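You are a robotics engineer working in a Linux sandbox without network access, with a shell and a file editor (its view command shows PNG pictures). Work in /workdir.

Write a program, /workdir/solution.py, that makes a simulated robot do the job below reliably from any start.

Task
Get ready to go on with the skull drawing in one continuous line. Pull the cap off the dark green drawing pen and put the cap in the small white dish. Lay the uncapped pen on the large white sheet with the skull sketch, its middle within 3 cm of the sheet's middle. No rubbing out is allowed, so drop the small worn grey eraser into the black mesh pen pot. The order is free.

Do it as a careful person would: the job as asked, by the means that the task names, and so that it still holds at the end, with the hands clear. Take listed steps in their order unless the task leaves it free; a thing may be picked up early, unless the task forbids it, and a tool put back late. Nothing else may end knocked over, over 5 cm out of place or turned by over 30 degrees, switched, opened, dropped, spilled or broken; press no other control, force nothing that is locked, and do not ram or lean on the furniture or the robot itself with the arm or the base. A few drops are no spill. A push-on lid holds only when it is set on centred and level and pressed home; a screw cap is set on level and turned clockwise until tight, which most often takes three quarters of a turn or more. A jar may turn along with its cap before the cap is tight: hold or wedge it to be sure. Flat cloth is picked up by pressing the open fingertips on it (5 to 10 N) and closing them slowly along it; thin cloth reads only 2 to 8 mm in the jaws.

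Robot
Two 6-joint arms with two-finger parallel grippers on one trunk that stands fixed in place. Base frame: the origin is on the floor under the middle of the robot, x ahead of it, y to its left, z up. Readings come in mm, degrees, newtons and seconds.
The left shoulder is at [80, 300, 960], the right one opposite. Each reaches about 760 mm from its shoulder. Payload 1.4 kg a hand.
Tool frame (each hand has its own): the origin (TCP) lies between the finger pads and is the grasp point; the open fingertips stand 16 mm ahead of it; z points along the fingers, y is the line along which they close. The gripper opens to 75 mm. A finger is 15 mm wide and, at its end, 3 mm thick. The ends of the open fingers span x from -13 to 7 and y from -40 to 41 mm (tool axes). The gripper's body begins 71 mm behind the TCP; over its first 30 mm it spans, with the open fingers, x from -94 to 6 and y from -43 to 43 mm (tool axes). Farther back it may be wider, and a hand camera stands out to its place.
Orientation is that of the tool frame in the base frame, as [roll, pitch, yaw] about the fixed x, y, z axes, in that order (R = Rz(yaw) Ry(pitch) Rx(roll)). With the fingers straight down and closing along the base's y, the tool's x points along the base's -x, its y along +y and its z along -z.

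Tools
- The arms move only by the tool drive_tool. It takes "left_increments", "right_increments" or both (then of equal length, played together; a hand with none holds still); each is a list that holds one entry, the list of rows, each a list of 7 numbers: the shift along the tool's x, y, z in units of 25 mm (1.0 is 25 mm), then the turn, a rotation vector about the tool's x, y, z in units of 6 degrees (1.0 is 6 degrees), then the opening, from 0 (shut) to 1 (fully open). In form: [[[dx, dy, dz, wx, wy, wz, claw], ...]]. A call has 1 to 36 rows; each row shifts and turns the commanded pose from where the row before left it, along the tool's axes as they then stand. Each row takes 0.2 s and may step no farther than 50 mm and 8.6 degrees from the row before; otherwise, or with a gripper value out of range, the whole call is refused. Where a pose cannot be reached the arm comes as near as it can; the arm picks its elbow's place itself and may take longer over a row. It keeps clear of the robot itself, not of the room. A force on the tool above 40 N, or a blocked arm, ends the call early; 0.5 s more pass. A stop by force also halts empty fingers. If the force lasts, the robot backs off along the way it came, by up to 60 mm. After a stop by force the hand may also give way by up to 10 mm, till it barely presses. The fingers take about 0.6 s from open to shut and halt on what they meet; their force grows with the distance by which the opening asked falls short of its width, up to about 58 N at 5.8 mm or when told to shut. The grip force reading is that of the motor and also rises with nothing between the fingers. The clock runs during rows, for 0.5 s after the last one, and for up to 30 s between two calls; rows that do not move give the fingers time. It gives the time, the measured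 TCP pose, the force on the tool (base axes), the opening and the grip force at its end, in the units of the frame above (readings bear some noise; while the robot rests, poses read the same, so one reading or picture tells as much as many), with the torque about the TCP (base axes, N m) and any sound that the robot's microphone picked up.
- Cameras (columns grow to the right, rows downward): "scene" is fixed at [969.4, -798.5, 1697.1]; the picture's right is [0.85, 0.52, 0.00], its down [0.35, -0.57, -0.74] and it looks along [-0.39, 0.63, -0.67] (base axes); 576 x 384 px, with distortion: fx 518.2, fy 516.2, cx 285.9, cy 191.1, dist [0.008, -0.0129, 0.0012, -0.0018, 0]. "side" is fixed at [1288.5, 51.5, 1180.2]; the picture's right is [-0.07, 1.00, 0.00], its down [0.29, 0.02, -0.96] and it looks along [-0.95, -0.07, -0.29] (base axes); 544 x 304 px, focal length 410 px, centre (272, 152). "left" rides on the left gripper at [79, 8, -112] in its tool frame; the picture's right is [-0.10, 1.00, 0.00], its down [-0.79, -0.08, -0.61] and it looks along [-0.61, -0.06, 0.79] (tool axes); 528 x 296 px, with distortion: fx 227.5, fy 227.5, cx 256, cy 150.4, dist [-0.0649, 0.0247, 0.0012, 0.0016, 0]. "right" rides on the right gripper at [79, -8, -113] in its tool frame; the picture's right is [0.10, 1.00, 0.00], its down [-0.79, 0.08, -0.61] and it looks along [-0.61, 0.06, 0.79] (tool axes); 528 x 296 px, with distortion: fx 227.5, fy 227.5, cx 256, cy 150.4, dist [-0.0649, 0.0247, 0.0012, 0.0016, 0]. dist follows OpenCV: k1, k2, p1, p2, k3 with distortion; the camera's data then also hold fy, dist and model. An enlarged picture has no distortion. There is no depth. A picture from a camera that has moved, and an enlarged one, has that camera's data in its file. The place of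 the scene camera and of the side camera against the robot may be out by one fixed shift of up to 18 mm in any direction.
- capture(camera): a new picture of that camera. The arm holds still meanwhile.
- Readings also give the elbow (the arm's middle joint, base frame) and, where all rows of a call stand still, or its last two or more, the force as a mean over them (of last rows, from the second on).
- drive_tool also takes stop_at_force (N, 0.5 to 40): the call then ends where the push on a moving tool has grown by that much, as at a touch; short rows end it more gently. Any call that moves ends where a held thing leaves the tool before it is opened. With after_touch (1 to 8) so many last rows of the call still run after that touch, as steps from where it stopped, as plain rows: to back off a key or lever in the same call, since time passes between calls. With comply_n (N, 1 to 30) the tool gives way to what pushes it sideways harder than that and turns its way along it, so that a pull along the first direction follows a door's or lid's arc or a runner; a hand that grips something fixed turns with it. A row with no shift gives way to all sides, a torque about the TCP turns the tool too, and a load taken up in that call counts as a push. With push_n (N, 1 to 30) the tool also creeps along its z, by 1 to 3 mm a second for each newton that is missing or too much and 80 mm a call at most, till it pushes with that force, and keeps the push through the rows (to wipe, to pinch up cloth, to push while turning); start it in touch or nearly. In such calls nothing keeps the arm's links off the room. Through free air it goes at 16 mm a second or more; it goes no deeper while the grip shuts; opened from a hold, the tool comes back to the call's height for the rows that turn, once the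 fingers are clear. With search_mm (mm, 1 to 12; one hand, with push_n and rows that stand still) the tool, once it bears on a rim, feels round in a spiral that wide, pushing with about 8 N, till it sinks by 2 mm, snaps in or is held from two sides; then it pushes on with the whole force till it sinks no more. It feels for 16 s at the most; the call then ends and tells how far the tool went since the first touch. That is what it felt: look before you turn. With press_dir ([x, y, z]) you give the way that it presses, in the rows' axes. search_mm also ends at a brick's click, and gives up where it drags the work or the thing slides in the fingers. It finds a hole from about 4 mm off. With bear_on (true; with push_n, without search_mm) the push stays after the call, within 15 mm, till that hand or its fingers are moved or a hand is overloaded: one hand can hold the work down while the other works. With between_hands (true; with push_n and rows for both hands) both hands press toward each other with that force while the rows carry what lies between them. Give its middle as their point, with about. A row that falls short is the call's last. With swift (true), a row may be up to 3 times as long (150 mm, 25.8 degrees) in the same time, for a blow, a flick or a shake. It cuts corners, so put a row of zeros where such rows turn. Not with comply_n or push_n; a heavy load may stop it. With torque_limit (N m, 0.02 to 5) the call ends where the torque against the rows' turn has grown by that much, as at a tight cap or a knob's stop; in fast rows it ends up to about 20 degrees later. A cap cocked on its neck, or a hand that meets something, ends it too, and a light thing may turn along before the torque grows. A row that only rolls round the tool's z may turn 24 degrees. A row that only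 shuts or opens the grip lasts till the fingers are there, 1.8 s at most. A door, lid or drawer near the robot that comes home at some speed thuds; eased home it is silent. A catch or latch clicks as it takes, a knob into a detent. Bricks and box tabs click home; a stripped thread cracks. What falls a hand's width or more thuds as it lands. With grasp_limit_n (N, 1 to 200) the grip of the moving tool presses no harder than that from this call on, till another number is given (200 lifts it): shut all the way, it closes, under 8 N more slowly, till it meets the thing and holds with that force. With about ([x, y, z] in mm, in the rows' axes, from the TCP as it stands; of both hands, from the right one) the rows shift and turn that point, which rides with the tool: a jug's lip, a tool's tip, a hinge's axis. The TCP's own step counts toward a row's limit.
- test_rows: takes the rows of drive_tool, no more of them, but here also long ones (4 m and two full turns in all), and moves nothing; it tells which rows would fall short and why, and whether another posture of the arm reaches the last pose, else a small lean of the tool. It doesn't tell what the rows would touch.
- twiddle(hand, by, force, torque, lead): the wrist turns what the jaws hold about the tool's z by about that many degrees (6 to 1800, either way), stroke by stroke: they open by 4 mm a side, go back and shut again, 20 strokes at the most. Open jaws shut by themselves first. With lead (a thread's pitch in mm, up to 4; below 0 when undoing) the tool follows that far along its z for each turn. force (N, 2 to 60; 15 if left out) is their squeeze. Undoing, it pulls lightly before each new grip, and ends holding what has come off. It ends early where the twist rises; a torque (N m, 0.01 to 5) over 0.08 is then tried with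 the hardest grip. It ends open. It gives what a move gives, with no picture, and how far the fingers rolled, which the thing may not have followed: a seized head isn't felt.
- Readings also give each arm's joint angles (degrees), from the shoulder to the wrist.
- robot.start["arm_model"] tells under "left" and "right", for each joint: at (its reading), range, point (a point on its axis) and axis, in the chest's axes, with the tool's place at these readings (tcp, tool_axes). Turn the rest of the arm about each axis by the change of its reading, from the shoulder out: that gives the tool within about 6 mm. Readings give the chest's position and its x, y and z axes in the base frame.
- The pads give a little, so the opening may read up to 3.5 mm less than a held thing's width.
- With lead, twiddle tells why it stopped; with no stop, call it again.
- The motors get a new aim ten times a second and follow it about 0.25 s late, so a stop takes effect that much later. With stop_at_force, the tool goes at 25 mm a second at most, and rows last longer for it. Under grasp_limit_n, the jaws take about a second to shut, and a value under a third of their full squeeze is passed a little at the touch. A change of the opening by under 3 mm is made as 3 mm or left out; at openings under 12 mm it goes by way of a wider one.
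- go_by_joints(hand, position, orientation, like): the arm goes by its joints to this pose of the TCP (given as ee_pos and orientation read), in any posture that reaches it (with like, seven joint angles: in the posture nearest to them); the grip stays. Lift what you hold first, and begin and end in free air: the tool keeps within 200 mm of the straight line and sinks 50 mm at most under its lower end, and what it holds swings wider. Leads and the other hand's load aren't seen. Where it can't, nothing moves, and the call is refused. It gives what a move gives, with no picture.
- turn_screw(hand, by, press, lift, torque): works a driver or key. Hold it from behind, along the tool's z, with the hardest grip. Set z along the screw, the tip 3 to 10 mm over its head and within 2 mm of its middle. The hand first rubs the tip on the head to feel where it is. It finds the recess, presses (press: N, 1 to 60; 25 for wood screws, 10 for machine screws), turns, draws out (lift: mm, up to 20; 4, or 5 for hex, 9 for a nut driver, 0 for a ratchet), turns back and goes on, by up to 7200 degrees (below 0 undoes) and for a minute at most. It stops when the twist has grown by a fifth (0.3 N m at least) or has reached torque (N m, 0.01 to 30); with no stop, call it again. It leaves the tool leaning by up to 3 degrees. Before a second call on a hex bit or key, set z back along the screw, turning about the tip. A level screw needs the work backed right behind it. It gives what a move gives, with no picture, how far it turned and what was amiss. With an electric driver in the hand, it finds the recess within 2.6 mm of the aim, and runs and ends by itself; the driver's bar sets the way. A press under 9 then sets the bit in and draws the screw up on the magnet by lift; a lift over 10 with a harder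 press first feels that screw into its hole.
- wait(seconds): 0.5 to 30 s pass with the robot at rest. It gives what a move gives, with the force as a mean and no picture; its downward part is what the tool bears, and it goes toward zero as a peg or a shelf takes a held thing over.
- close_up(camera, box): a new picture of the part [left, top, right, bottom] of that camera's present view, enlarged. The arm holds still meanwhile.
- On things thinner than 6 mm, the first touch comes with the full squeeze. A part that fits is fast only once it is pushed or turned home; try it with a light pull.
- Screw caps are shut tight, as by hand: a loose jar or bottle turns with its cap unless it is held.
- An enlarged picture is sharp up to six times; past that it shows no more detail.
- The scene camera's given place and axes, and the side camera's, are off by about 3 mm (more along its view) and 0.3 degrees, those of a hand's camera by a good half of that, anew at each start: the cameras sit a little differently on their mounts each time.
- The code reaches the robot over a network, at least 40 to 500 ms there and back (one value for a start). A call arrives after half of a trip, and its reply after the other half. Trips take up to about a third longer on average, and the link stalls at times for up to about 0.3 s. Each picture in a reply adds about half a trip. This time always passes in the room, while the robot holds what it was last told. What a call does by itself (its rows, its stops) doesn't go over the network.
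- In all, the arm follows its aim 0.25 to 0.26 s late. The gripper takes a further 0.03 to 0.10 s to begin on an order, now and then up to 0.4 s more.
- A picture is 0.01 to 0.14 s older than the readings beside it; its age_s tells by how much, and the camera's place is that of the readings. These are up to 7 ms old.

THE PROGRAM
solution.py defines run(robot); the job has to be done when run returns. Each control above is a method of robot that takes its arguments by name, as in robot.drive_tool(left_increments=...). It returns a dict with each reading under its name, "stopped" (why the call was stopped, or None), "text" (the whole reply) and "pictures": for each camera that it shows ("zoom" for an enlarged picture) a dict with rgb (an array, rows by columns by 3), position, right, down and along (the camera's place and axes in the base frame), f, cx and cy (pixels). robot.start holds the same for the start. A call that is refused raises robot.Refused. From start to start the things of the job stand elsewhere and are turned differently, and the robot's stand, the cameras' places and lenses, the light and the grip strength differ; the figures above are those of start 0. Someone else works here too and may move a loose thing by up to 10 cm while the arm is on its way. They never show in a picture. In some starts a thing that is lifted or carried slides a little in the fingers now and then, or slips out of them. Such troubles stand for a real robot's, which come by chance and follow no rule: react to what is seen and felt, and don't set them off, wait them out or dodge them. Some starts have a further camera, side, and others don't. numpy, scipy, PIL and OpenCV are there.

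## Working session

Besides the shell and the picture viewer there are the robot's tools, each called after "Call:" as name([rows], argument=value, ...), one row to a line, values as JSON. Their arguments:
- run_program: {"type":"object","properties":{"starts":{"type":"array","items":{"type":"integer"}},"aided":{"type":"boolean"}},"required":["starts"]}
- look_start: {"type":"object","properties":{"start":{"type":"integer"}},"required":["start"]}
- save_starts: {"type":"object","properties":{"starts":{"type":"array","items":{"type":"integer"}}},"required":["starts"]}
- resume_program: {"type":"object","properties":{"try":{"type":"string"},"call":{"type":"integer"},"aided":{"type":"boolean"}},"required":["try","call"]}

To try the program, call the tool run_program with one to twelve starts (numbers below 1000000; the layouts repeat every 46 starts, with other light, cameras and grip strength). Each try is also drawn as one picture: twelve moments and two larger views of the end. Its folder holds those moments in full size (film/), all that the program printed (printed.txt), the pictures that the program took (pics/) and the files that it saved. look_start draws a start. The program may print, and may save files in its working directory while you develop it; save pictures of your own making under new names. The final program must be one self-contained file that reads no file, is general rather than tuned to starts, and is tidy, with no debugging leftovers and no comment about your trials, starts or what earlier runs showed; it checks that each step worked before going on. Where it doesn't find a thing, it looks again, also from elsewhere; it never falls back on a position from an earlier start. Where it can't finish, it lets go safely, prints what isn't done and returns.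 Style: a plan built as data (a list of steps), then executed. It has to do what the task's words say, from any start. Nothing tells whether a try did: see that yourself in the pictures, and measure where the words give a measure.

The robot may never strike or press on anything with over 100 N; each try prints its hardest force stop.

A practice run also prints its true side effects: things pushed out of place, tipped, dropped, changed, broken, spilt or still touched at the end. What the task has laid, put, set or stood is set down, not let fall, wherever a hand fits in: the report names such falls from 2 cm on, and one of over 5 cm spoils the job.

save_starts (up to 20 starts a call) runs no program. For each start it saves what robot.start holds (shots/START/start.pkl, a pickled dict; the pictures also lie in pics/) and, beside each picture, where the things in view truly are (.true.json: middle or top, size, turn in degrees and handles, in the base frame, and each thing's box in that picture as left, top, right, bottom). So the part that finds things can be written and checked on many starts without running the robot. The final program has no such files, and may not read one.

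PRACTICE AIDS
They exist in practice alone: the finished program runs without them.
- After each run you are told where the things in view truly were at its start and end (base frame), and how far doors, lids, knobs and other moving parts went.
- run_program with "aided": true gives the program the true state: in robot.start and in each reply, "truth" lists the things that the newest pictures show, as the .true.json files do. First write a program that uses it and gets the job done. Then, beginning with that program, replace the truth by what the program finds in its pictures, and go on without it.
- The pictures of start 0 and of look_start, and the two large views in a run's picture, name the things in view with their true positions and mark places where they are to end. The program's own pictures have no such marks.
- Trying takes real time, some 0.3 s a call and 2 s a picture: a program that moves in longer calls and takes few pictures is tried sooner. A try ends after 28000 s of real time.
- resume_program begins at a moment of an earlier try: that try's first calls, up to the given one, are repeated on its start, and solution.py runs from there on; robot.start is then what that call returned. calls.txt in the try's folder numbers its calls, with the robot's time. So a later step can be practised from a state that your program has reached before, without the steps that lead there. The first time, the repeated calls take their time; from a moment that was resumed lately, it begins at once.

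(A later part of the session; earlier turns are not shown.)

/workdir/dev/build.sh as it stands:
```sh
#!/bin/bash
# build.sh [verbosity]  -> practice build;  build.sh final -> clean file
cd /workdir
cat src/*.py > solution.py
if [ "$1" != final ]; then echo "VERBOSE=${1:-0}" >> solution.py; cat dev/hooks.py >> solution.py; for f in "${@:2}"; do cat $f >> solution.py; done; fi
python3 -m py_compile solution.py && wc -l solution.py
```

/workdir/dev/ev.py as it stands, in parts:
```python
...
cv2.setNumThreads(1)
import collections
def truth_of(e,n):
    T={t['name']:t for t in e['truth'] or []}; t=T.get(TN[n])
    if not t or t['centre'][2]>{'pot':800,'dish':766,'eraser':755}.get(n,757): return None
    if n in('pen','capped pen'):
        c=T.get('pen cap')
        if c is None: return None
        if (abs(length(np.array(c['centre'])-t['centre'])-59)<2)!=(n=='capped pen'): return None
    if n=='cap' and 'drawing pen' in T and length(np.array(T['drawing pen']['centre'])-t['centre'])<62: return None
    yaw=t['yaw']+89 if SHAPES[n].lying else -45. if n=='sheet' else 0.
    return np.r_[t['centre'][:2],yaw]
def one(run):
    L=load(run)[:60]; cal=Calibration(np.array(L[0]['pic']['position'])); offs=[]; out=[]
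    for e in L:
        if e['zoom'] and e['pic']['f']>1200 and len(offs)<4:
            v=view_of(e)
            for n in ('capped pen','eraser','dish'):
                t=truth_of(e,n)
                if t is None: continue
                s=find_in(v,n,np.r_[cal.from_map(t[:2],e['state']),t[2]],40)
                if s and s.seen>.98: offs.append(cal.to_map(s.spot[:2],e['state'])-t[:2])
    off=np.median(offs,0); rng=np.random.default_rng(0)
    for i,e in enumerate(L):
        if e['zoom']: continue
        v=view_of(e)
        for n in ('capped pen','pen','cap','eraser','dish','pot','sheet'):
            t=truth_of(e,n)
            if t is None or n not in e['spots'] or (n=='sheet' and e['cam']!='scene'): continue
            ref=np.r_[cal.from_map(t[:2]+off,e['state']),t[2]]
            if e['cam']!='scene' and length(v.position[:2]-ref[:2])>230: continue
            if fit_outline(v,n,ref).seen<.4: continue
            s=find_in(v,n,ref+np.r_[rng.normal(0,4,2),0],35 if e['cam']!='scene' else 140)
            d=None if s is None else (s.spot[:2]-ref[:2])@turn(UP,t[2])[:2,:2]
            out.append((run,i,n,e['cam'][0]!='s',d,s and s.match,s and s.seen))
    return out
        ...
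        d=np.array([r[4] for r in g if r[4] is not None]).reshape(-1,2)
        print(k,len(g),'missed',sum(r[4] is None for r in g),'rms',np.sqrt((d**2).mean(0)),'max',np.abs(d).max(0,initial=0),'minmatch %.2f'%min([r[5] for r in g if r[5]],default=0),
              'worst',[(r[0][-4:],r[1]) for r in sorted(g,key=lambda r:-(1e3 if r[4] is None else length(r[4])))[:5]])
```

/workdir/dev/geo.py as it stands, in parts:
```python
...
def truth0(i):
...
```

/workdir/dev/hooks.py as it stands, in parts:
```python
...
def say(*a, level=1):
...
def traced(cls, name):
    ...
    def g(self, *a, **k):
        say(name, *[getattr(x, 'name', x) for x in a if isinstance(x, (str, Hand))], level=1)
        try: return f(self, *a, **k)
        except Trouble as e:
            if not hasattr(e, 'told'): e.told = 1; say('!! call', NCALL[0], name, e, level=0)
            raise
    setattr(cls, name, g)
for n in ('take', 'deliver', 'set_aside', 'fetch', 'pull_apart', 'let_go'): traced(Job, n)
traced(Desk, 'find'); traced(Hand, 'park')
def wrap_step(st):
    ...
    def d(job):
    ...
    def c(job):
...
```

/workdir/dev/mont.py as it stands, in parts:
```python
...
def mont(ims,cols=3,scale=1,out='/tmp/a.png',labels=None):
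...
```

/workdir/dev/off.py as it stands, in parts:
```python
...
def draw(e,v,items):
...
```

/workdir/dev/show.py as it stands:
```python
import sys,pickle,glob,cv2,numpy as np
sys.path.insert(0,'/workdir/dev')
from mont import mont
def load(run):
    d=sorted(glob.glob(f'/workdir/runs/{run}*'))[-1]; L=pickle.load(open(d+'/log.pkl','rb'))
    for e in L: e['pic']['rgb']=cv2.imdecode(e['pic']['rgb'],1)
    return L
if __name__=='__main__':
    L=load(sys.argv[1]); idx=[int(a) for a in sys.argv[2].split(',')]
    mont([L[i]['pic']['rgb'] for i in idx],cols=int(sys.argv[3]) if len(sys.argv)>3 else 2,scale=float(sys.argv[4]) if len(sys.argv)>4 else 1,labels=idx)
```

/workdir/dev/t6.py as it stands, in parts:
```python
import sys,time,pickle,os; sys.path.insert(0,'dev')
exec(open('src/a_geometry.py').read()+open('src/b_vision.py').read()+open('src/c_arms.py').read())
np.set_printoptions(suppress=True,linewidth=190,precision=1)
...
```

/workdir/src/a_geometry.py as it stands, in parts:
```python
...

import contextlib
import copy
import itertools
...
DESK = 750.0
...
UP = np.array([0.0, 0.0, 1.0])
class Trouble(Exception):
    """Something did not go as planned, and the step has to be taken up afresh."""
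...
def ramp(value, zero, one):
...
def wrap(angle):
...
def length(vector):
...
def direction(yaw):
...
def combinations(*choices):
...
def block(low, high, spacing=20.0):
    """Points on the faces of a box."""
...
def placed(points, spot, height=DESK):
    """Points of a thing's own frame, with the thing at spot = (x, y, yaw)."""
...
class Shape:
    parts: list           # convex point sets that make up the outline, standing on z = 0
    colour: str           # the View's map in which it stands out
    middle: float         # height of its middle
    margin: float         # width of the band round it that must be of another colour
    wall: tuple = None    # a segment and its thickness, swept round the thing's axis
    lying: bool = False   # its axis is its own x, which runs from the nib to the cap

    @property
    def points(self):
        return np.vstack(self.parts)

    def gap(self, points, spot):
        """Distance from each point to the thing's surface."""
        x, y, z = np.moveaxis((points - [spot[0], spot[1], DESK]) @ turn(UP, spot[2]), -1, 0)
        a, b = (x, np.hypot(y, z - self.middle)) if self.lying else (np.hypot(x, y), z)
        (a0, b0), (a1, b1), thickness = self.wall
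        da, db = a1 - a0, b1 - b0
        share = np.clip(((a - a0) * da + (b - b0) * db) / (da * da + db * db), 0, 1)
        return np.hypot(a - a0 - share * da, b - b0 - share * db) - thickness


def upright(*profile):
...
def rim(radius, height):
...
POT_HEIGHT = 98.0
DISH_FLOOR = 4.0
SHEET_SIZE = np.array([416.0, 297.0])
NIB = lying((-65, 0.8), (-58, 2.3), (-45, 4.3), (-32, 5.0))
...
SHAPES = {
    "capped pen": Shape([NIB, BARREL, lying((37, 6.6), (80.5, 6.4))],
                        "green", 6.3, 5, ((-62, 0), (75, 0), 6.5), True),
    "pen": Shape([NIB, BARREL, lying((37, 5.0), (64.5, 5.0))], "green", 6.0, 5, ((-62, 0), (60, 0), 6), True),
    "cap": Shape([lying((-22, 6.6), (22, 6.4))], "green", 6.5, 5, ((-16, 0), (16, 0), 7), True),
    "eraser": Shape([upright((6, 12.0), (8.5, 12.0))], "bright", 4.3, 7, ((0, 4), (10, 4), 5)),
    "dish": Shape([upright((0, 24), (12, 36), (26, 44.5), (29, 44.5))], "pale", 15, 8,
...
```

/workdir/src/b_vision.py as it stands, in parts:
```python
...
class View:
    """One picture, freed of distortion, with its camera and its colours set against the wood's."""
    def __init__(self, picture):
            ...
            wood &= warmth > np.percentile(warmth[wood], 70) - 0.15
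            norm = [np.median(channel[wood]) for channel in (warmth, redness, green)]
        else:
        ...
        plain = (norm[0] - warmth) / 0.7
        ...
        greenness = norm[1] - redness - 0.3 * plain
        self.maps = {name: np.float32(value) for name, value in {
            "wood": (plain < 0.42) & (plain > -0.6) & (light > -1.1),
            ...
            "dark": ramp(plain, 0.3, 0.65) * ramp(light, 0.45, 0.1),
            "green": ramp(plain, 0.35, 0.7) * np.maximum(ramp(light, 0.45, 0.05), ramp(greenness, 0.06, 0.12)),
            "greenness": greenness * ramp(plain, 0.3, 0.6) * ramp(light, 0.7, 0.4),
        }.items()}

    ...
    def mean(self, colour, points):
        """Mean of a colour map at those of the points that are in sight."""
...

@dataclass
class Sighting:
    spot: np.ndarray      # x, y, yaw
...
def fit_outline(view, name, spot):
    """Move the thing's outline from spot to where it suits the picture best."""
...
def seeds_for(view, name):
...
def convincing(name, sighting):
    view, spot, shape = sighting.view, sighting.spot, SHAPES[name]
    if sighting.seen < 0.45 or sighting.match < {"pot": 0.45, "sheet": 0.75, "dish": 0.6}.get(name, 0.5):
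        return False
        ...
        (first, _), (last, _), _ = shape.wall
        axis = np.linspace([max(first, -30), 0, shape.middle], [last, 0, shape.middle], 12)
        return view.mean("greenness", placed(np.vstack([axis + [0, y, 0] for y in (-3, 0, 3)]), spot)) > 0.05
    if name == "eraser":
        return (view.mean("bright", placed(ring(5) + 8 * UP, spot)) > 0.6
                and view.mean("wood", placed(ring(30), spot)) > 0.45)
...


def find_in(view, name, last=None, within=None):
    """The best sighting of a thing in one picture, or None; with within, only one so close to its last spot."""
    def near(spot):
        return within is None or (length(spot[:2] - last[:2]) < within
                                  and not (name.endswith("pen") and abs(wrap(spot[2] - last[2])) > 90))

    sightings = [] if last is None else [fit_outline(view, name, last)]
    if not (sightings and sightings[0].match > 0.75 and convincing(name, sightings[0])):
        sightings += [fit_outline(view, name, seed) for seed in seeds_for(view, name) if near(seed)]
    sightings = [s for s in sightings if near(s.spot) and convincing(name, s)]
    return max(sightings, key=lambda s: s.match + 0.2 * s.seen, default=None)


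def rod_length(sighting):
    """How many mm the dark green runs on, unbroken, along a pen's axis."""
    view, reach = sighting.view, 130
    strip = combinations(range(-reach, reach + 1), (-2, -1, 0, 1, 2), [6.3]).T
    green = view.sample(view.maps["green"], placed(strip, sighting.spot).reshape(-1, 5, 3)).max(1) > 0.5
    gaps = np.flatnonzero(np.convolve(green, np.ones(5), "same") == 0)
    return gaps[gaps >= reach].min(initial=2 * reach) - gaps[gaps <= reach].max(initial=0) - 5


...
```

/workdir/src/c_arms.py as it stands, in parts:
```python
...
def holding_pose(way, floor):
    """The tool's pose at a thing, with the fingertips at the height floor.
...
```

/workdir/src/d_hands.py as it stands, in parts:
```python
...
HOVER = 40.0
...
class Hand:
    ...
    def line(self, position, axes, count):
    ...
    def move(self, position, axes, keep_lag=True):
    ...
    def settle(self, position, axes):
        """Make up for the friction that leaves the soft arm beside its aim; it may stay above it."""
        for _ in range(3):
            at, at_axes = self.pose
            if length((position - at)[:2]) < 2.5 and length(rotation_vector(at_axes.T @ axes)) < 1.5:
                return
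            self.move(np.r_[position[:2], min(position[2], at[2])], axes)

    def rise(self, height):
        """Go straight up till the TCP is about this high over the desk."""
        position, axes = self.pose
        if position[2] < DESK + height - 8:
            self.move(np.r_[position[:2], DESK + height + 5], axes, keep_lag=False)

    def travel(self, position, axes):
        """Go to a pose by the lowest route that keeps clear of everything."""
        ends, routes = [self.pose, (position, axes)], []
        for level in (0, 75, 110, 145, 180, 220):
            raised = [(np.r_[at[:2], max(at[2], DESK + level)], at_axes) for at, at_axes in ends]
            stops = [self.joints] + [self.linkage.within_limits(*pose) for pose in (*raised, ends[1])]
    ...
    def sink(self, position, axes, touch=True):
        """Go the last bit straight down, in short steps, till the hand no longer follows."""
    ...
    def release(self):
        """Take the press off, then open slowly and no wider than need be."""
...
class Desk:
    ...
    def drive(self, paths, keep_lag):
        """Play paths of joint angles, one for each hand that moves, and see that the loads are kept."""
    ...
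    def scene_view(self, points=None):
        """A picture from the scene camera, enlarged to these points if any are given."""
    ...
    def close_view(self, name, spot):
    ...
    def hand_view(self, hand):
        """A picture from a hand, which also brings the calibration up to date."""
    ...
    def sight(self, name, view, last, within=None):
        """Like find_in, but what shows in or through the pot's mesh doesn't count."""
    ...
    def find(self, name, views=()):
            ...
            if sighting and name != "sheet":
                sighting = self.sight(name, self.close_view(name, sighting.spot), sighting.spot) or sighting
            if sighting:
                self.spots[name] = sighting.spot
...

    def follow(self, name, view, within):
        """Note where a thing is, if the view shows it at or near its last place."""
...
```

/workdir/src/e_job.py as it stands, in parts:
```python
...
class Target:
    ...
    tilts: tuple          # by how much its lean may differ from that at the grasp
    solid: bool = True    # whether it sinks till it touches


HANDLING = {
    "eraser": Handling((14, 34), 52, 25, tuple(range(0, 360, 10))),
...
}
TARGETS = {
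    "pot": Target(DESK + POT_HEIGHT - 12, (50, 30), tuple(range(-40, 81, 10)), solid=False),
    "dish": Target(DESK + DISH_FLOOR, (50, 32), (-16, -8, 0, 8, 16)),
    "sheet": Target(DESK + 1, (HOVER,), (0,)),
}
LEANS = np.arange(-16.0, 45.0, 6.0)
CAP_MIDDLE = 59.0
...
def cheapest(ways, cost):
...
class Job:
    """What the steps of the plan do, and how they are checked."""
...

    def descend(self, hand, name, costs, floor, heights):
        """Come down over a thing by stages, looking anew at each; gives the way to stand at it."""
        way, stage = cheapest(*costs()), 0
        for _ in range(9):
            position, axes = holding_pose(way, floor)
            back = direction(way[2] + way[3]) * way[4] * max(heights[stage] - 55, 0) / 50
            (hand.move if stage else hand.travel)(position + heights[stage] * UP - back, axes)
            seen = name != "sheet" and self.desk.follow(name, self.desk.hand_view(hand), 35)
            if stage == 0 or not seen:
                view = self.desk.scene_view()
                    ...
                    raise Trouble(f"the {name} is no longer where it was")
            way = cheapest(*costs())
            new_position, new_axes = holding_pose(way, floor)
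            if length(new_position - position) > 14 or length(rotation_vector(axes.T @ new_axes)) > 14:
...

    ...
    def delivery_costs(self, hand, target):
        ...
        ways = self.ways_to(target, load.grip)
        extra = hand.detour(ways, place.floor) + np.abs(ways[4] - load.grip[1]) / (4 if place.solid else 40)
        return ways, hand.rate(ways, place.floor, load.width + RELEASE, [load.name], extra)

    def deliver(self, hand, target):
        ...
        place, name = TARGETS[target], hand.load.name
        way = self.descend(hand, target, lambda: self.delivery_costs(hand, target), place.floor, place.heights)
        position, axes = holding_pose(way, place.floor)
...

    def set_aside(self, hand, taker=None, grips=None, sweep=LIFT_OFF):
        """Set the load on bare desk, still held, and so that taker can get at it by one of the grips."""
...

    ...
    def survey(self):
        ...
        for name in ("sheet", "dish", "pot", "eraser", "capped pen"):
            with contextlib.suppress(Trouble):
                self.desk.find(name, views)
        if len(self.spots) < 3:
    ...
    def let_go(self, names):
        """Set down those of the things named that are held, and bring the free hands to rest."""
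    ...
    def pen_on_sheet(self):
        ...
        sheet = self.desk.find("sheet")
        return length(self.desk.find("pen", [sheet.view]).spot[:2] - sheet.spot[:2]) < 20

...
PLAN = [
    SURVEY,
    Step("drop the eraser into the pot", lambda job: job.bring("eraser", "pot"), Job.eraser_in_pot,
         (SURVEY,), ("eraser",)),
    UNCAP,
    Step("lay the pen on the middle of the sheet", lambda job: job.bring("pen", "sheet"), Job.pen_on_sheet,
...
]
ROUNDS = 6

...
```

View /tmp/a.png

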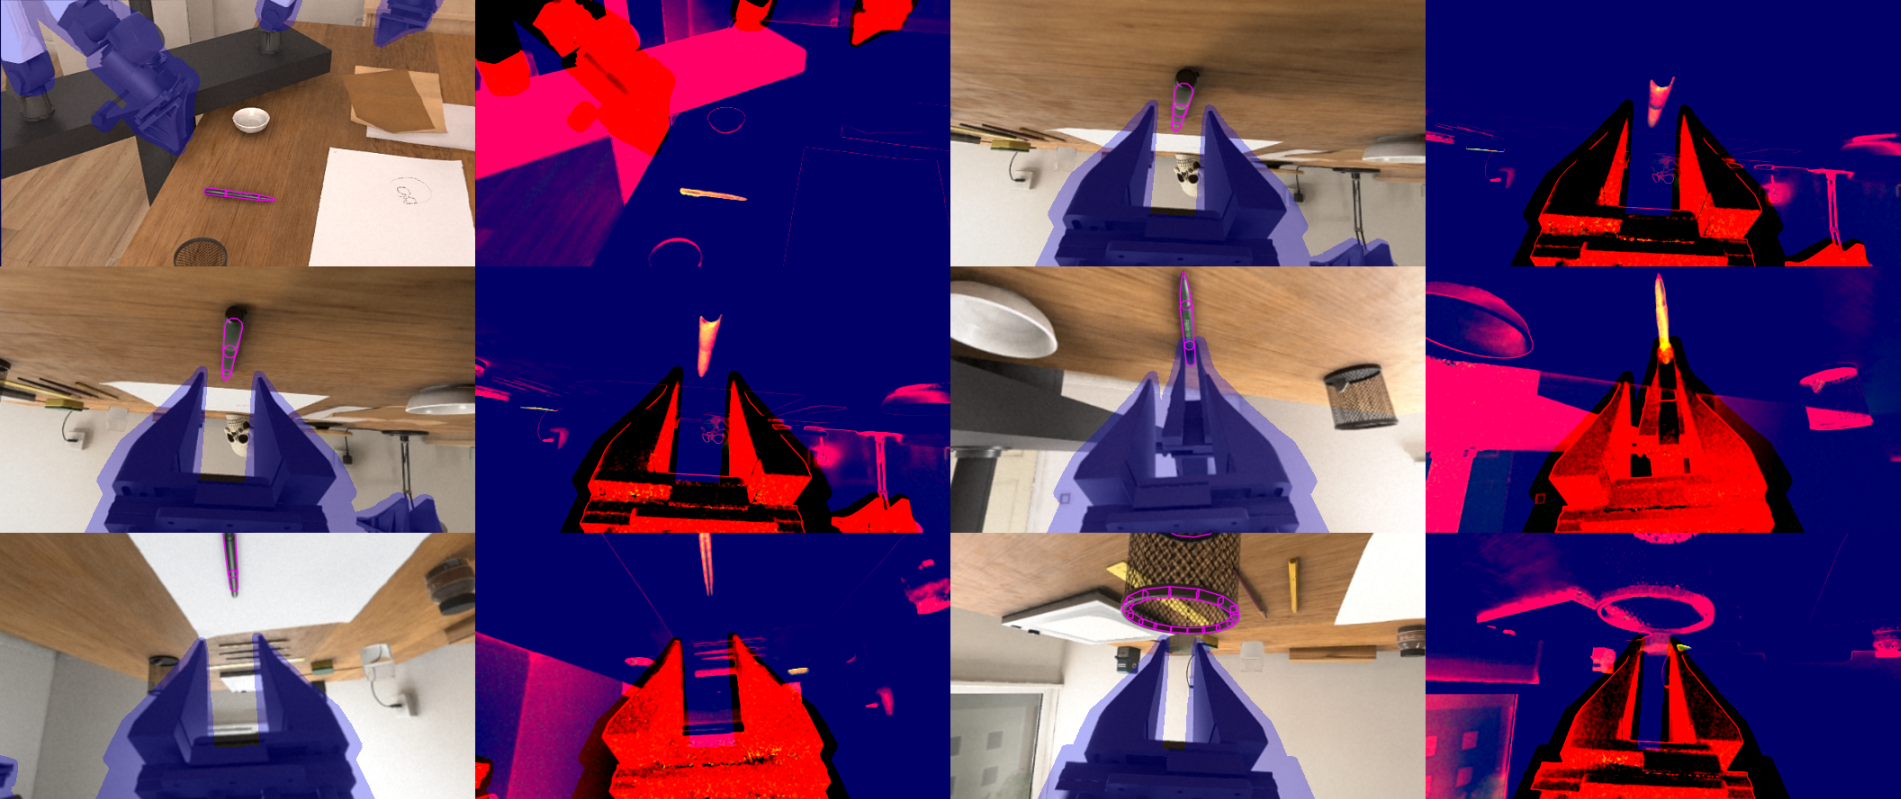

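```bash
cd /workdir && python3 - <<'E'
s=open('dev/ev.py').read()
s=s.replace("    return np.r_[t['centre'][:2],yaw]","""    if n=='capped pen': yaw=np.degrees(np.arctan2(*(np.array(c['centre'])-t['centre'])[1::-1]))
    elif n in e['spots'] and abs(wrap(yaw-e['spots'][n][2]))>90: yaw+=180
    return np.r_[t['centre'][:2],yaw]""")
s=s.replace("if t is None or n not in e['spots']","if t is None or n not in ONLY or n not in e['spots']").replace("def one(run)","import os; ONLY=os.environ.get('ONLY','capped pen,pen,cap,eraser,dish,pot,sheet').split(',')\ndef one(run)")
s=s.replace("'rms',np.sqrt((d**2).mean(0))","'mean',d.mean(0),'rms',np.sqrt((d**2).mean(0))")
open('dev/ev.py','w').write(s)
E
export OMP_NUM_THREADS=1; ONLY="capped pen,pen,cap" timeout 300 python3 dev/ev.py 011 010_start0 010_start2
python3 - <<'E'
B='/workdir/src/b_vision.py'
s=open(B).read()
s=s.replace('''            "green": ramp(plain, 0.35, 0.7) * np.maximum(ramp(light, 0.45, 0.05), ramp(greenness, 0.06, 0.12)),
''','''            "green": np.maximum(ramp(plain, 0.35, 0.7) * inky, ramp(light, -0.95, -1.3)),
''')
s=s.replace('''        self.maps = {name''','''        inky = np.maximum(ramp(light, 0.45, 0.05), ramp(greenness, 0.06, 0.12))
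        self.maps = {name''')
open(B,'w').write(s)
E
ONLY="capped pen,pen,cap" timeout 250 python3 dev/ev.py 011 010_start0 010_start2
```

```text
('cap', False) 3 missed 0 mean [ 0.75 -0.22] rms [2.08 4.37] max [3.41 5.51] minmatch 0.64 worst [('art1', 54), ('art1', 51), ('art8', 41)]
('cap', True) 6 missed 0 mean [-0.4   2.14] rms [2.38 3.37] max [3.26 4.8 ] minmatch 0.80 worst [('art1', 53), ('art1', 56), ('art1', 55), ('art8', 43), ('art8', 42)]
('capped pen', False) 52 missed 0 mean [-0.39 -2.46] rms [3.93 3.08] max [8.95 7.01] minmatch 0.68 worst [('art1', 20), ('art4', 12), ('art4', 16), ('art5', 30), ('art4', 32)]
('capped pen', True) 58 missed 10 mean [-5.58 -1.8 ] rms [9.81 2.28] max [21.54  6.13] minmatch 0.63 worst [('art0', 27), ('art2', 27), ('art3', 25), ('art4', 25), ('art4', 34)]
('pen', False) 69 missed 0 mean [-1.39  5.67] rms [3.07 6.32] max [ 9.08 10.49] minmatch 0.79 worst [('art2', 45), ('art2', 48), ('art2', 41), ('art2', 36), ('art2', 43)]
('pen', True) 2 missed 0 mean [-12.08   2.47] rms [12.12  2.52] max [13.05  2.97] minmatch 0.74 worst [('art8', 59), ('art8', 57)]
('cap', False) 3 missed 0 mean [ 0.75 -0.22] rms [2.08 4.37] max [3.41 5.51] minmatch 0.64 worst [('art1', 54), ('art1', 51), ('art8', 41)]
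('cap', True) 6 missed 0 mean [0.63 2.  ] rms [0.88 3.27] max [1.36 4.67] minmatch 0.84 worst [('art1', 55), ('art1', 56), ('art1', 53), ('art8', 43), ('art8', 42)]
('capped pen', False) 52 missed 0 mean [-0.39 -2.46] rms [3.93 3.08] max [8.95 7.01] minmatch 0.68 worst [('art1', 20), ('art4', 12), ('art4', 16), ('art5', 30), ('art4', 32)]
('capped pen', True) 58 missed 6 mean [-0.22 -1.89] rms [2.55 2.4 ] max [9.09 6.73] minmatch 0.74 worst [('art0', 27), ('art4', 25), ('art6', 25), ('art7', 25), ('art9', 13)]
('pen', False) 69 missed 0 mean [-1.39  5.67] rms [3.07 6.32] max [ 9.08 10.49] minmatch 0.79 worst [('art2', 45), ('art2', 48), ('art2', 41), ('art2', 36), ('art2', 43)]
('pen', True) 2 missed 0 mean [-12.08   2.47] rms [12.12  2.52] max [13.05  2.97] minmatch 0.74 worst [('art8', 59), ('art8', 57)]
```

```bash
cd /workdir && python3 - <<'E'
B='/workdir/src/b_vision.py'
s=open(B).read()
a=s[s.index("        axis = np.linspace([max(first"):s.index('    if name == "eraser":\n        return (view.mean')]
s=s.replace(a,'''        back = combinations(np.linspace(max(first, -30), last, 12), (-2, 0, 2), [shape.middle + 3]).T
        return view.mean("greenness", placed(back, spot)) > 0.045
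''')
open(B,'w').write(s)
import glob,re
for f in sorted(glob.glob('runs/011*/trace.txt')):
    L=[l for l in open(f).read().split('\n') if ' see ' in l]
    ev=[(re.search(r'see (.*) pic (\d+) (None)?',l).groups()) for l in L]
    S={(n,int(i)) for n,i,x in ev if x}
    print(f[5:15],[(n,i) for n,i in sorted(S) if (n,i+1) in S])
E
export OMP_NUM_THREADS=1; ONLY="capped pen,pen,cap" timeout 300 python3 dev/ev.py 011 010_start0 010_start2; cat dev/t5.py | head -30
```

```text
011_start1 []
011_start3 []
011_start4 []
011_start5 []
011_start6 []
011_start7 []
011_start8 [('dish', 61), ('dish', 77), ('dish', 93), ('dish', 109), ('dish', 132), ('pen', 60), ('pen', 76), ('pen', 92), ('pen', 108), ('pen', 131)]
011_start9 []
('cap', False) 3 missed 0 mean [ 0.75 -0.22] rms [2.08 4.37] max [3.41 5.51] minmatch 0.64 worst [('art1', 54), ('art1', 51), ('art8', 41)]
('cap', True) 6 missed 0 mean [0.63 2.  ] rms [0.88 3.27] max [1.36 4.67] minmatch 0.84 worst [('art1', 55), ('art1', 56), ('art1', 53), ('art8', 43), ('art8', 42)]
('capped pen', False) 52 missed 0 mean [-0.39 -2.46] rms [3.93 3.08] max [8.95 7.01] minmatch 0.68 worst [('art1', 20), ('art4', 12), ('art4', 16), ('art5', 30), ('art4', 32)]
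('capped pen', True) 58 missed 2 mean [-0.31 -1.92] rms [2.58 2.42] max [9.09 6.73] minmatch 0.74 worst [('art9', 13), ('art9', 14), ('art5', 31), ('art4', 34), ('art4', 24)]
('pen', False) 69 missed 0 mean [-1.39  5.67] rms [3.07 6.32] max [ 9.08 10.49] minmatch 0.79 worst [('art2', 45), ('art2', 48), ('art2', 41), ('art2', 36), ('art2', 43)]
('pen', True) 2 missed 0 mean [-12.08   2.47] rms [12.12  2.52] max [13.05  2.97] minmatch 0.74 worst [('art8', 59), ('art8', 57)]
import sys,time,pickle,os; sys.path.insert(0,'dev')
from mont import mont; from geo import truth0
exec(open('src/a_geometry.py').read()+open('src/b_vision.py').read())
np.set_printoptions(suppress=True,linewidth=170,precision=1)
N={'capped pen':'drawing pen','eraser':'worn eraser','dish':'mixing dish','pot':'pen pot','sheet':'drawing sheet'}
for i in sorted(map(int,os.listdir('shots'))):
    S=pickle.load(open(f'shots/{i}/start.pkl','rb')); v=View(S['pictures']['scene']); T=truth0(i); t=time.time()
    R={n:find_in(v,n) for n in N}; t=time.time()-t
    ok=[n for n in N if R[n] is not None]
    P=np.array([R[n].spot[:2] for n in ok]); Q=np.array([T[N[n]]['centre'][:2] for n in ok])
    good=length(P-Q)<45
    p,q=P[good]-P[good].mean(0),Q[good]-Q[good].mean(0); k=(p*q).sum()/(q*q).sum(); e=(P-P[good].mean(0))/k-(Q-Q[good].mean(0))
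    print(i,'k%.3f'%k,' '.join('%s:%.2f/%.2f/%.1f'%(n[:3],R[n].match,R[n].seen,length(x)) for n,x in zip(ok,e)),'MISSING',set(N)-set(ok),'yaw',round(wrap(R['capped pen'].spot[2])),kind_of_rod(v,'capped pen',R['capped pen'].spot),round(t,1))
```

```bash
cd /workdir && python3 - <<'E'
def sub(f,a,b):
    s=open(f).read(); assert s.count(a)==1,(f,a,s.count(a)); open(f,'w').write(s.replace(a,b))
def between(f,a,b,new):
    s=open(f).read(); i=s.index(a); j=s.index(b,i) if b else len(s); open(f,'w').write(s[:i]+new+s[j:])
A,B,C,D,E_='src/a_geometry.py','src/b_vision.py','src/c_arms.py','src/d_hands.py','src/e_job.py'
sub(A,'DISH_FLOOR = 4.0\n','')
sub(A,'import contextlib\n','import collections\nimport contextlib\n')
between(E_,'    solid: bool = True','HANDLING = {','''    upset: float          # cost of each degree of that
    touch: bool = False   # whether it sinks on till it touches


''')
between(E_,'TARGETS = {','LEANS =','''TARGETS = {
    "pot": Target(DESK + POT_HEIGHT - 12, (50, 30), tuple(range(-40, 81, 10)), 0.025),
    "dish": Target(DESK + 11, (HOVER, 26), (-16, -8, 0, 8, 16), 0.25),
    "sheet": Target(DESK + 1, (30,), (0,), 0.0, touch=True),
}
''')
between(E_,'    def descend(','            way = cheapest(*costs())\n            new_position','''    def descend(self, hand, name, costs, floor, heights):
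        """Come down over a thing by stages, looking anew at each; gives the way to stand at it."""
        way, stage = cheapest(*costs()), 0
        for _ in range(9):
            position, axes = holding_pose(way, floor)
            back = direction(way[2] + way[3]) * way[4] * max(heights[stage] - 55, 0) / 50
            (hand.move if stage else hand.travel)(position + heights[stage] * UP - back, axes)
            self.desk.watch(name, None if name == "sheet" else hand, widely=not stage)
''')
sub(E_,'np.abs(ways[4] - load.grip[1]) / (4 if place.solid else 40)','place.upset * np.abs(ways[4] - load.grip[1])')
between(E_,'        way = self.descend(hand, target,','    def set_aside','''        for _ in range(3):
            way = self.descend(hand, target, lambda: self.delivery_costs(hand, target), place.floor, place.heights)
            position, axes = holding_pose(way, place.floor)
            hand.move(position + 14 * UP, axes)
            hand.sink(position, axes, place.touch)
            self.desk.watch(target)
            if length(self.spots[target][:2] - way[:2]) < 18:
                hand.release()
                self.delivered.add(name)
                if name == "pen":
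                    self.spots[name] = way[:3].copy()
            hand.rise(position[2] - DESK + HOVER + 10)
            if not hand.load:
                return
        raise Trouble(f"the {target} doesn't stay put")

''')
sub(E_,'sheet.spot[:2]) < 20','sheet.spot[:2]) < 22')
s=open(E_).read()
s=s.replace('''            with contextlib.suppress(Trouble):
                self.desk.drive({hand: hand.line(np.r_''','''            with contextlib.suppress(Exception):
                self.desk.drive({hand: hand.line(np.r_''').replace('''            with contextlib.suppress(Trouble):
                if hand.load and hand in holders''','''            with contextlib.suppress(Exception):
                if hand.load and hand in holders''')
open(E_,'w').write(s)
between(E_,'ROUNDS = 6',None,'''TRIES = 6


def carry_out(job, step, tries):
    """Work at a step till its check passes; gives what is wrong where it has to be left for now."""
    while True:
        before = tries[step]
        try:
            if step.check(job):
                return None
            if before == TRIES:
                return "it does not look done"
            tries[step] += 1
            step.do(job)
        except Exception as trouble:
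            tries[step] = min(before + 1, TRIES)
            job.let_go(step.handles)
            if before == TRIES or any(hand.load for hand in job.hands):
                return str(trouble)


def run(robot):
    """Go through the plan till a whole round finds nothing more to try."""
    job, tries, spent = Job(robot), collections.Counter(), None
    while spent != sum(tries.values()):
        undone, spent = {}, sum(tries.values())
        for step in PLAN:
            waiting = any(earlier in undone for earlier in step.after)
            reason = "an earlier step is not done" if waiting else carry_out(job, step, tries)
            if reason is not None:
                undone[step] = reason
    for step, reason in undone.items():
        print(f"Not done: {step.task} ({reason}).")
    if not undone:
        print("The job is done.")
''')
s=open(D).read()
s+='''
    def watch(self, name, hand=None, widely=False):
        """Keep track of a thing from a hand or else from the scene camera; widely, of all the others too."""
        views = [self.hand_view(hand)] if hand else []
        seen = views and self.follow(name, views[0], 35)
        if widely or not seen:
            views.append(self.scene_view())
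            seen = seen or self.follow(name, views[-1], 140)
        for other in sorted(self.spots.keys() - {name}) if widely else ():
            self.follow(other, views[-1], 140)
        if not seen and any(fit_outline(view, name, self.spots[name]).seen > 0.7 for view in views):
            raise Trouble(f"the {name} is no longer where it was")
'''
open(D,'w').write(s)
H='dev/hooks.py'
sub(H,'''        except Trouble as e:
            if not hasattr(e, 'told'): e.told = 1; say('!! call', NCALL[0], st.task, e, level=0)
            raise
    def c(job):
        r = check(job); say('== check', st.task, r, level=1); return r
''','''        except Exception as e:
            if not hasattr(e, 'told'): e.told = 1; say('!! call', NCALL[0], st.task, e if isinstance(e, Trouble) else traceback.format_exc()[-700:], level=0)
            raise
    def c(job):
        try: r = check(job)
        except Exception as e:
            say('!! call', NCALL[0], 'check', st.task, e if isinstance(e, Trouble) else traceback.format_exc()[-700:], level=0); raise
        say('== check', st.task, r, level=1); return r
''')
sub(H,'''        except Trouble as e:
            if not hasattr(e, 'told'): e.told = 1; say('!! call', NCALL[0], name, e, level=0)''','''        except Exception as e:
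            if not hasattr(e, 'told'): e.told = 1; say('!! call', NCALL[0], name, e if isinstance(e, Trouble) else traceback.format_exc()[-700:], level=0)''')
E
sed -i "s/,kind_of_rod(v,'capped pen',R\['capped pen'\].spot)//" dev/t5.py; OMP_NUM_THREADS=1 timeout 200 python3 dev/t5.py | cut -c1-150; dev/build.sh
```

```text
0 k1.004 cap:0.74/1.00/1.5 era:0.84/1.00/2.1 dis:0.73/1.00/0.6 pot:0.75/1.00/0.9 she:0.95/1.00/1.0 MISSING set() yaw -139 0.3
1 k1.025 cap:0.77/1.00/1.9 era:0.79/1.00/1.0 dis:0.70/1.00/0.5 pot:0.71/1.00/1.4 she:0.91/1.00/3.2 MISSING set() yaw -139 0.3
2 k1.018 cap:0.79/1.00/0.4 era:0.76/1.00/1.2 dis:0.61/1.00/1.3 pot:0.73/1.00/0.6 she:0.93/0.66/1.2 MISSING set() yaw -138 0.3
3 k1.015 cap:0.78/1.00/1.1 era:0.84/1.00/1.4 dis:0.72/1.00/0.8 pot:0.73/1.00/1.3 she:0.96/0.61/1.0 MISSING set() yaw -138 0.3
4 k1.012 cap:0.77/1.00/2.3 era:0.82/1.00/2.2 dis:0.72/1.00/2.4 pot:0.74/1.00/2.7 she:0.96/0.84/2.4 MISSING set() yaw -138 0.3
5 k1.029 cap:0.79/1.00/2.1 era:0.83/1.00/1.3 dis:0.68/1.00/0.9 pot:0.69/1.00/1.3 she:0.89/0.83/3.7 MISSING set() yaw -138 0.4
6 k1.006 cap:0.78/1.00/1.2 era:0.82/1.00/1.7 dis:0.70/1.00/1.8 pot:0.75/1.00/0.6 she:0.97/0.86/1.0 MISSING set() yaw -138 0.4
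7 k1.011 cap:0.79/1.00/1.3 era:0.83/1.00/0.5 dis:0.73/1.00/1.9 pot:0.74/1.00/1.4 she:0.93/0.68/0.8 MISSING set() yaw -138 0.3
8 k1.010 cap:0.70/1.00/1.2 era:0.80/1.00/0.8 dis:0.72/1.00/2.7 pot:0.70/1.00/2.6 she:0.97/0.83/2.1 MISSING set() yaw -138 0.3
9 k1.009 cap:0.78/1.00/1.8 era:0.81/1.00/1.8 pot:0.70/1.00/0.5 she:0.93/0.65/1.0 MISSING {'dish'} yaw -138 0.3
10 k1.002 cap:0.73/1.00/3.8 era:0.81/1.00/1.5 dis:0.62/1.00/0.2 pot:0.65/1.00/3.6 she:0.96/0.81/3.5 MISSING set() yaw -137 0.3
11 k1.015 cap:0.78/1.00/3.1 era:0.85/1.00/3.5 dis:0.71/1.00/1.1 pot:0.72/1.00/1.8 she:0.94/0.87/2.2 MISSING set() yaw -139 0.3
12 k1.014 cap:0.79/1.00/2.2 era:0.81/1.00/1.3 dis:0.70/1.00/1.5 pot:0.72/1.00/3.9 she:0.94/1.00/1.0 MISSING set() yaw -138 0.3
13 k1.014 cap:0.78/1.00/1.8 era:0.78/1.00/2.0 dis:0.78/1.00/0.6 pot:0.65/1.00/1.5 she:0.95/0.81/2.2 MISSING set() yaw -138 0.3
14 k1.011 cap:0.78/1.00/1.2 era:0.81/1.00/0.8 dis:0.63/1.00/0.1 pot:0.73/1.00/0.7 she:0.95/0.95/1.6 MISSING set() yaw -138 0.3
15 k1.020 cap:0.79/1.00/3.4 era:0.84/1.00/3.3 dis:0.67/1.00/1.8 pot:0.63/1.00/0.7 she:0.90/0.86/1.2 MISSING set() yaw -139 0.3
16 k1.020 cap:0.70/1.00/1.1 era:0.84/1.00/2.2 dis:0.75/1.00/2.4 pot:0.59/1.00/2.7 she:0.96/0.56/0.2 MISSING set() yaw -137 0.4
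17 k1.012 cap:0.79/1.00/0.9 era:0.85/1.00/1.4 dis:0.80/0.66/529.5 pot:0.74/1.00/2.1 she:0.95/0.87/3.0 MISSING set() yaw -138 0.3
18 k1.009 cap:0.78/1.00/1.7 era:0.83/1.00/1.5 dis:0.72/1.00/0.8 pot:0.75/1.00/1.7 she:0.95/1.00/2.0 MISSING set() yaw -138 0.3
19 k1.012 cap:0.76/1.00/1.2 era:0.82/1.00/1.0 dis:0.71/1.00/0.2 pot:0.76/1.00/2.8 she:0.92/1.00/3.5 MISSING set() yaw -138 0.3
1475 solution.py
```

```bash
cd /workdir && cat > /tmp/t.py <<'E'
exec(open('/workdir/dev/off.py').read())
from geo import truth0
ims=[]
for i in (9,17):
    S=pickle.load(open(f'shots/{i}/start.pkl','rb')); p=S['pictures']['scene']; v=View(p); T=truth0(i)
    ss=[fit_outline(v,'dish',s) for s in seeds_for(v,'dish')]; print(T['mixing dish']['centre'],[(s.spot,round(float(s.match),2),round(s.seen,2)) for s in ss])
    ims+=[draw({'pic':p},v,[('dish',s.spot) for s in ss]),np.uint8(np.dstack([v.maps['pale'],v.maps['bright'],v.maps['wood']*.5])*255)]
mont(ims,cols=2,scale=1.4)
E
OMP_NUM_THREADS=1 timeout 200 python3 /tmp/t.py
```

```text
[403.0, 208.0, 765.0] [(array([390.8, 205.6,   0. ]), 0.6, np.float64(1.0)), (array([716.4 ,  45.04,   0.  ]), 0.37, np.float64(1.0)), (array([482.  , 284.56,   0.  ]), 0.37, np.float64(1.0))]
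[288.0, 190.0, 765.0] [(array([280.  , 191.36,   0.  ]), 0.67, np.float64(1.0)), (array([741.44, 453.36,   0.  ]), 0.8, np.float64(0.66)), (array([565.6 , 436.56,   0.  ]), 0.37, np.float64(1.0))]
```

View /tmp/a.png

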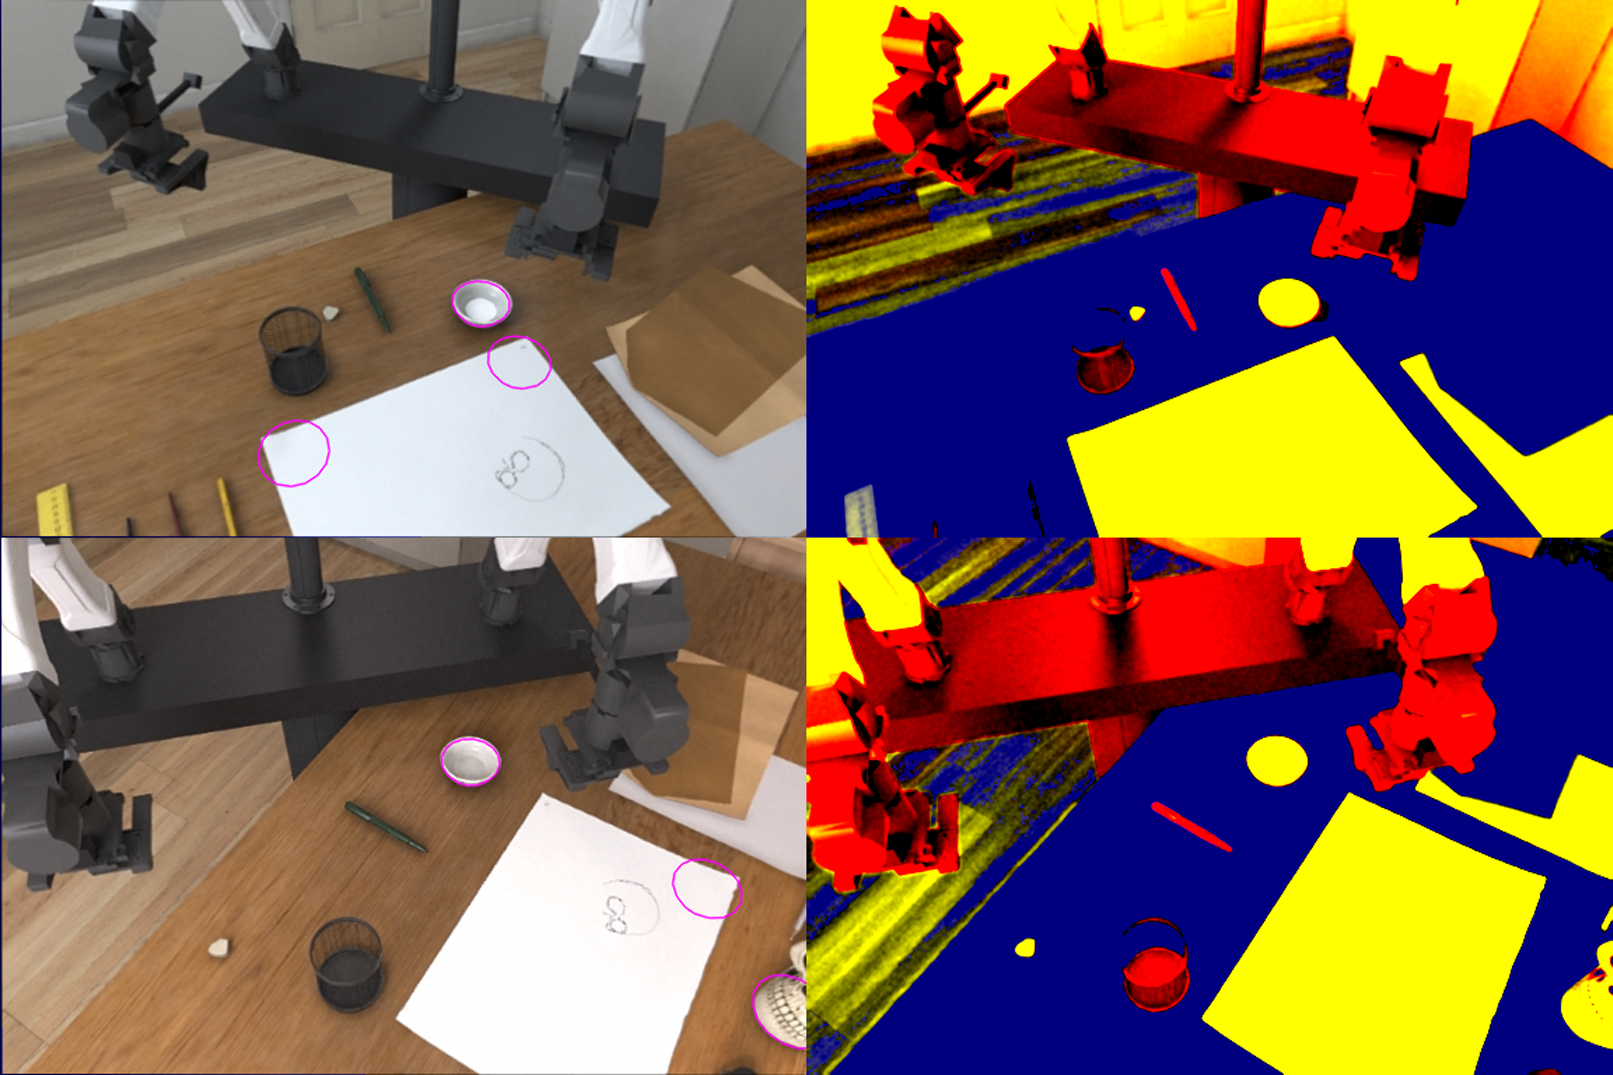

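```bash
cd /workdir && cat > dev/ed.py <<'E'
def sub(f,a,b):
    s=open(f).read(); assert s.count(a)==1,(f,a,s.count(a)); open(f,'w').write(s.replace(a,b))
def between(f,a,b,new):
    s=open(f).read(); i=s.index(a); j=s.index(b,i) if b else len(s); open(f,'w').write(s[:i]+new+s[j:])
A,B,C,D,E_=['/workdir/src/'+n for n in ('a_geometry.py','b_vision.py','c_arms.py','d_hands.py','e_job.py')]
H='/workdir/dev/hooks.py'
E
python3 - <<'E'
exec(open('/workdir/dev/ed.py').read())
sub(A,'''    lying: bool = False   # its axis is its own x, which runs from the nib to the cap
''','''    lying: bool = False   # its axis is its own x, which runs from the nib to the cap
    match: float = 0.5    # how well a sighting must match
    seen: float = 0.6     # how much of it must be in sight where it is not expected
''')
between(A,'    "eraser": Shape(','}\n','''    "eraser": Shape([upright((6, 12.0), (8.5, 12.0))], "bright", 4.3, 7, ((0, 4), (10, 4), 5), seen=0.85),
    "dish": Shape([upright((0, 24), (12, 36), (26, 44.5), (29, 44.5))], "pale", 15, 13,
                  ((23, 2), (43, 27), 2.5), match=0.6, seen=0.85),
    "pot": Shape([upright((0, 39.5), (6, 39.5))] + rim(39.5, POT_HEIGHT), "dark", 49, 7,
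                 ((38.5, 0), (38.5, POT_HEIGHT - 2), 2), match=0.45, seen=0.85),
    "sheet": Shape([block([*-SHEET_SIZE / 2, 1], [*SHEET_SIZE / 2, 2], 500)], "pale", 1, 22, match=0.75, seen=0.4),
''')
sub(B,'''sighting.seen < 0.45 or sighting.match < {"pot": 0.45, "sheet": 0.75, "dish": 0.6}.get(name, 0.5)''','''sighting.seen < 0.4 or sighting.match < shape.match''')
between(B,'def find_in(','def rod_length','''def find_in(view, name, last=None, within=None):
    """The best sighting of a thing in one picture, or None; with within, only one so close to its last spot."""
    def near(spot):
        return (last is not None and length(spot[:2] - last[:2]) < (within or NUDGE)
                and not (within and name.endswith("pen") and abs(wrap(spot[2] - last[2])) > 90))

    def good(sighting):
        return convincing(name, sighting) and (near(sighting.spot) or not within and sighting.seen > SHAPES[name].seen)

    sightings = [] if last is None else [fit_outline(view, name, last)]
    if not (sightings and sightings[0].match > 0.75 and good(sightings[0])):
        sightings += [fit_outline(view, name, seed) for seed in seeds_for(view, name) if near(seed) or not within]
    return max(filter(good, sightings), key=lambda s: s.match + 0.3 * s.seen, default=None)


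def shows_place(view, name, spot):
    """Whether the view would show the thing well if it were at spot."""
    return fit_outline(view, name, spot).seen > 0.7


''')
sub(B,'''@dataclass
class Sighting:''','''NUDGE = 140.0             # how far from its last spot a thing is still taken for the same


@dataclass
class Sighting:''')
sub(D,'''                sighting = self.sight(name, self.close_view(name, sighting.spot), sighting.spot) or sighting
''','''                closer = self.close_view(name, sighting.spot)
                if shows_place(closer, name, sighting.spot):
                    sighting = self.sight(name, closer, sighting.spot)
''')
sub(D,'fit_outline(view, name, self.spots[name]).seen > 0.7','shows_place(view, name, self.spots[name])')
s=open(D).read().replace('views[-1], 140)','views[-1], NUDGE)'); open(D,'w').write(s)
E
export OMP_NUM_THREADS=1; timeout 200 python3 dev/t5.py | sed -E 's/.*(dis:[^ ]*).*(MISSING.*) yaw.*/\1 \2/' | tr '\n' ';'; ONLY=dish,pot timeout 300 python3 dev/ev.py 011 010_start0 010_start2; dev/build.sh
```

```text
dis:0.83/1.00/1.3 MISSING set();dis:0.83/1.00/1.1 MISSING set();dis:0.72/1.00/1.1 MISSING set();dis:0.83/1.00/0.7 MISSING set();dis:0.83/1.00/3.1 MISSING set();dis:0.81/1.00/2.4 MISSING set();dis:0.82/1.00/0.8 MISSING set();dis:0.84/1.00/1.3 MISSING set();dis:0.83/1.00/2.2 MISSING set();dis:0.76/1.00/2.8 MISSING set();dis:0.69/1.00/0.3 MISSING set();dis:0.83/1.00/0.7 MISSING set();dis:0.82/1.00/2.2 MISSING set();dis:0.87/1.00/1.1 MISSING set();dis:0.78/1.00/0.6 MISSING set();dis:0.80/1.00/1.4 MISSING set();dis:0.85/1.00/2.4 MISSING set();dis:0.80/1.00/3.6 MISSING set();dis:0.83/1.00/0.5 MISSING set();dis:0.83/1.00/0.9 MISSING set();('dish', False) 164 missed 0 mean [-1.08  4.77] rms [2.49 5.49] max [ 6.78 11.17] minmatch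 0.68 worst [('art2', 32), ('art2', 16), ('art2', 19), ('art2', 9), ('art2', 12)]
('dish', True) 41 missed 2 mean [-2.78  3.93] rms [3.74 5.07] max [ 7.65 14.77] minmatch 0.65 worst [('art8', 37), ('art9', 39), ('art3', 25), ('art3', 24), ('art4', 37)]
('pot', False) 178 missed 0 mean [ 1.92 -1.27] rms [3.25 3.43] max [8.42 6.55] minmatch 0.67 worst [('art5', 34), ('art5', 45), ('art5', 39), ('art5', 24), ('art5', 33)]
('pot', True) 25 missed 5 mean [2.3  1.28] rms [6.25 3.67] max [19.28  6.83] minmatch 0.50 worst [('art0', 17), ('art1', 17), ('art1', 18), ('art8', 13), ('art8', 14)]
1489 solution.py
```

```bash
cd /workdir && cat >> dev/ev.py <<'E'
    if os.environ.get('LIST'):
        for r in R:
            if r[3] and r[4] is not None and (length(r[4])>8): print(r[0][-6:],r[1],r[2],r[4],'%.2f %.2f'%(r[5],r[6]))
E
export OMP_NUM_THREADS=1; LIST=1 ONLY=dish,pot,eraser timeout 300 python3 dev/ev.py 011 010_start0 010_start2 | tail -n +7
```

```text
start1 13 eraser [ 7.99 -2.98] 0.76 0.78
start1 17 eraser [ 8.37 -3.82] 0.71 1.00
start1 18 eraser [10.21 -3.32] 0.60 1.00
start3 24 dish [-3.09  9.96] 0.82 0.95
start3 25 dish [ 1.48 18.73] 0.74 0.95
start3 31 dish [-8.01  1.58] 0.65 0.87
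start4 33 pot [18.69  6.87] 0.67 0.95
start4 34 pot [20.05  5.93] 0.53 0.91
start4 37 dish [1.49 8.74] 0.91 0.96
start4 39 dish [2.07 9.23] 0.90 0.55
start4 40 dish [-2.46  9.28] 0.65 0.54
```

```bash
cd /workdir && python3 - <<'E'
exec(open('/workdir/dev/ed.py').read())
between(D,'    def watch(',None,'''    def watch(self, name, hand=None, widely=False):
        """Keep track of a thing, and widely of all the others too.

        An empty hand sees what it is about to take better than the scene camera does.
        """
        close = hand and self.hand_view(hand)
        seen = close and not hand.load and self.follow(name, close, 35)
        if seen and not widely:
            return
        scene = self.scene_view()
        seen = seen or self.follow(name, scene, NUDGE) or close and self.follow(name, close, 35)
        for other in sorted(self.spots.keys() - {name}) if widely else ():
            self.follow(other, scene, NUDGE)
        if not seen and any(view and shows_place(view, name, self.spots[name]) for view in (close, scene)):
            raise Trouble(f"the {name} is no longer where it was")
''')
E
dev/build.sh
```

```text
1493 solution.py
```

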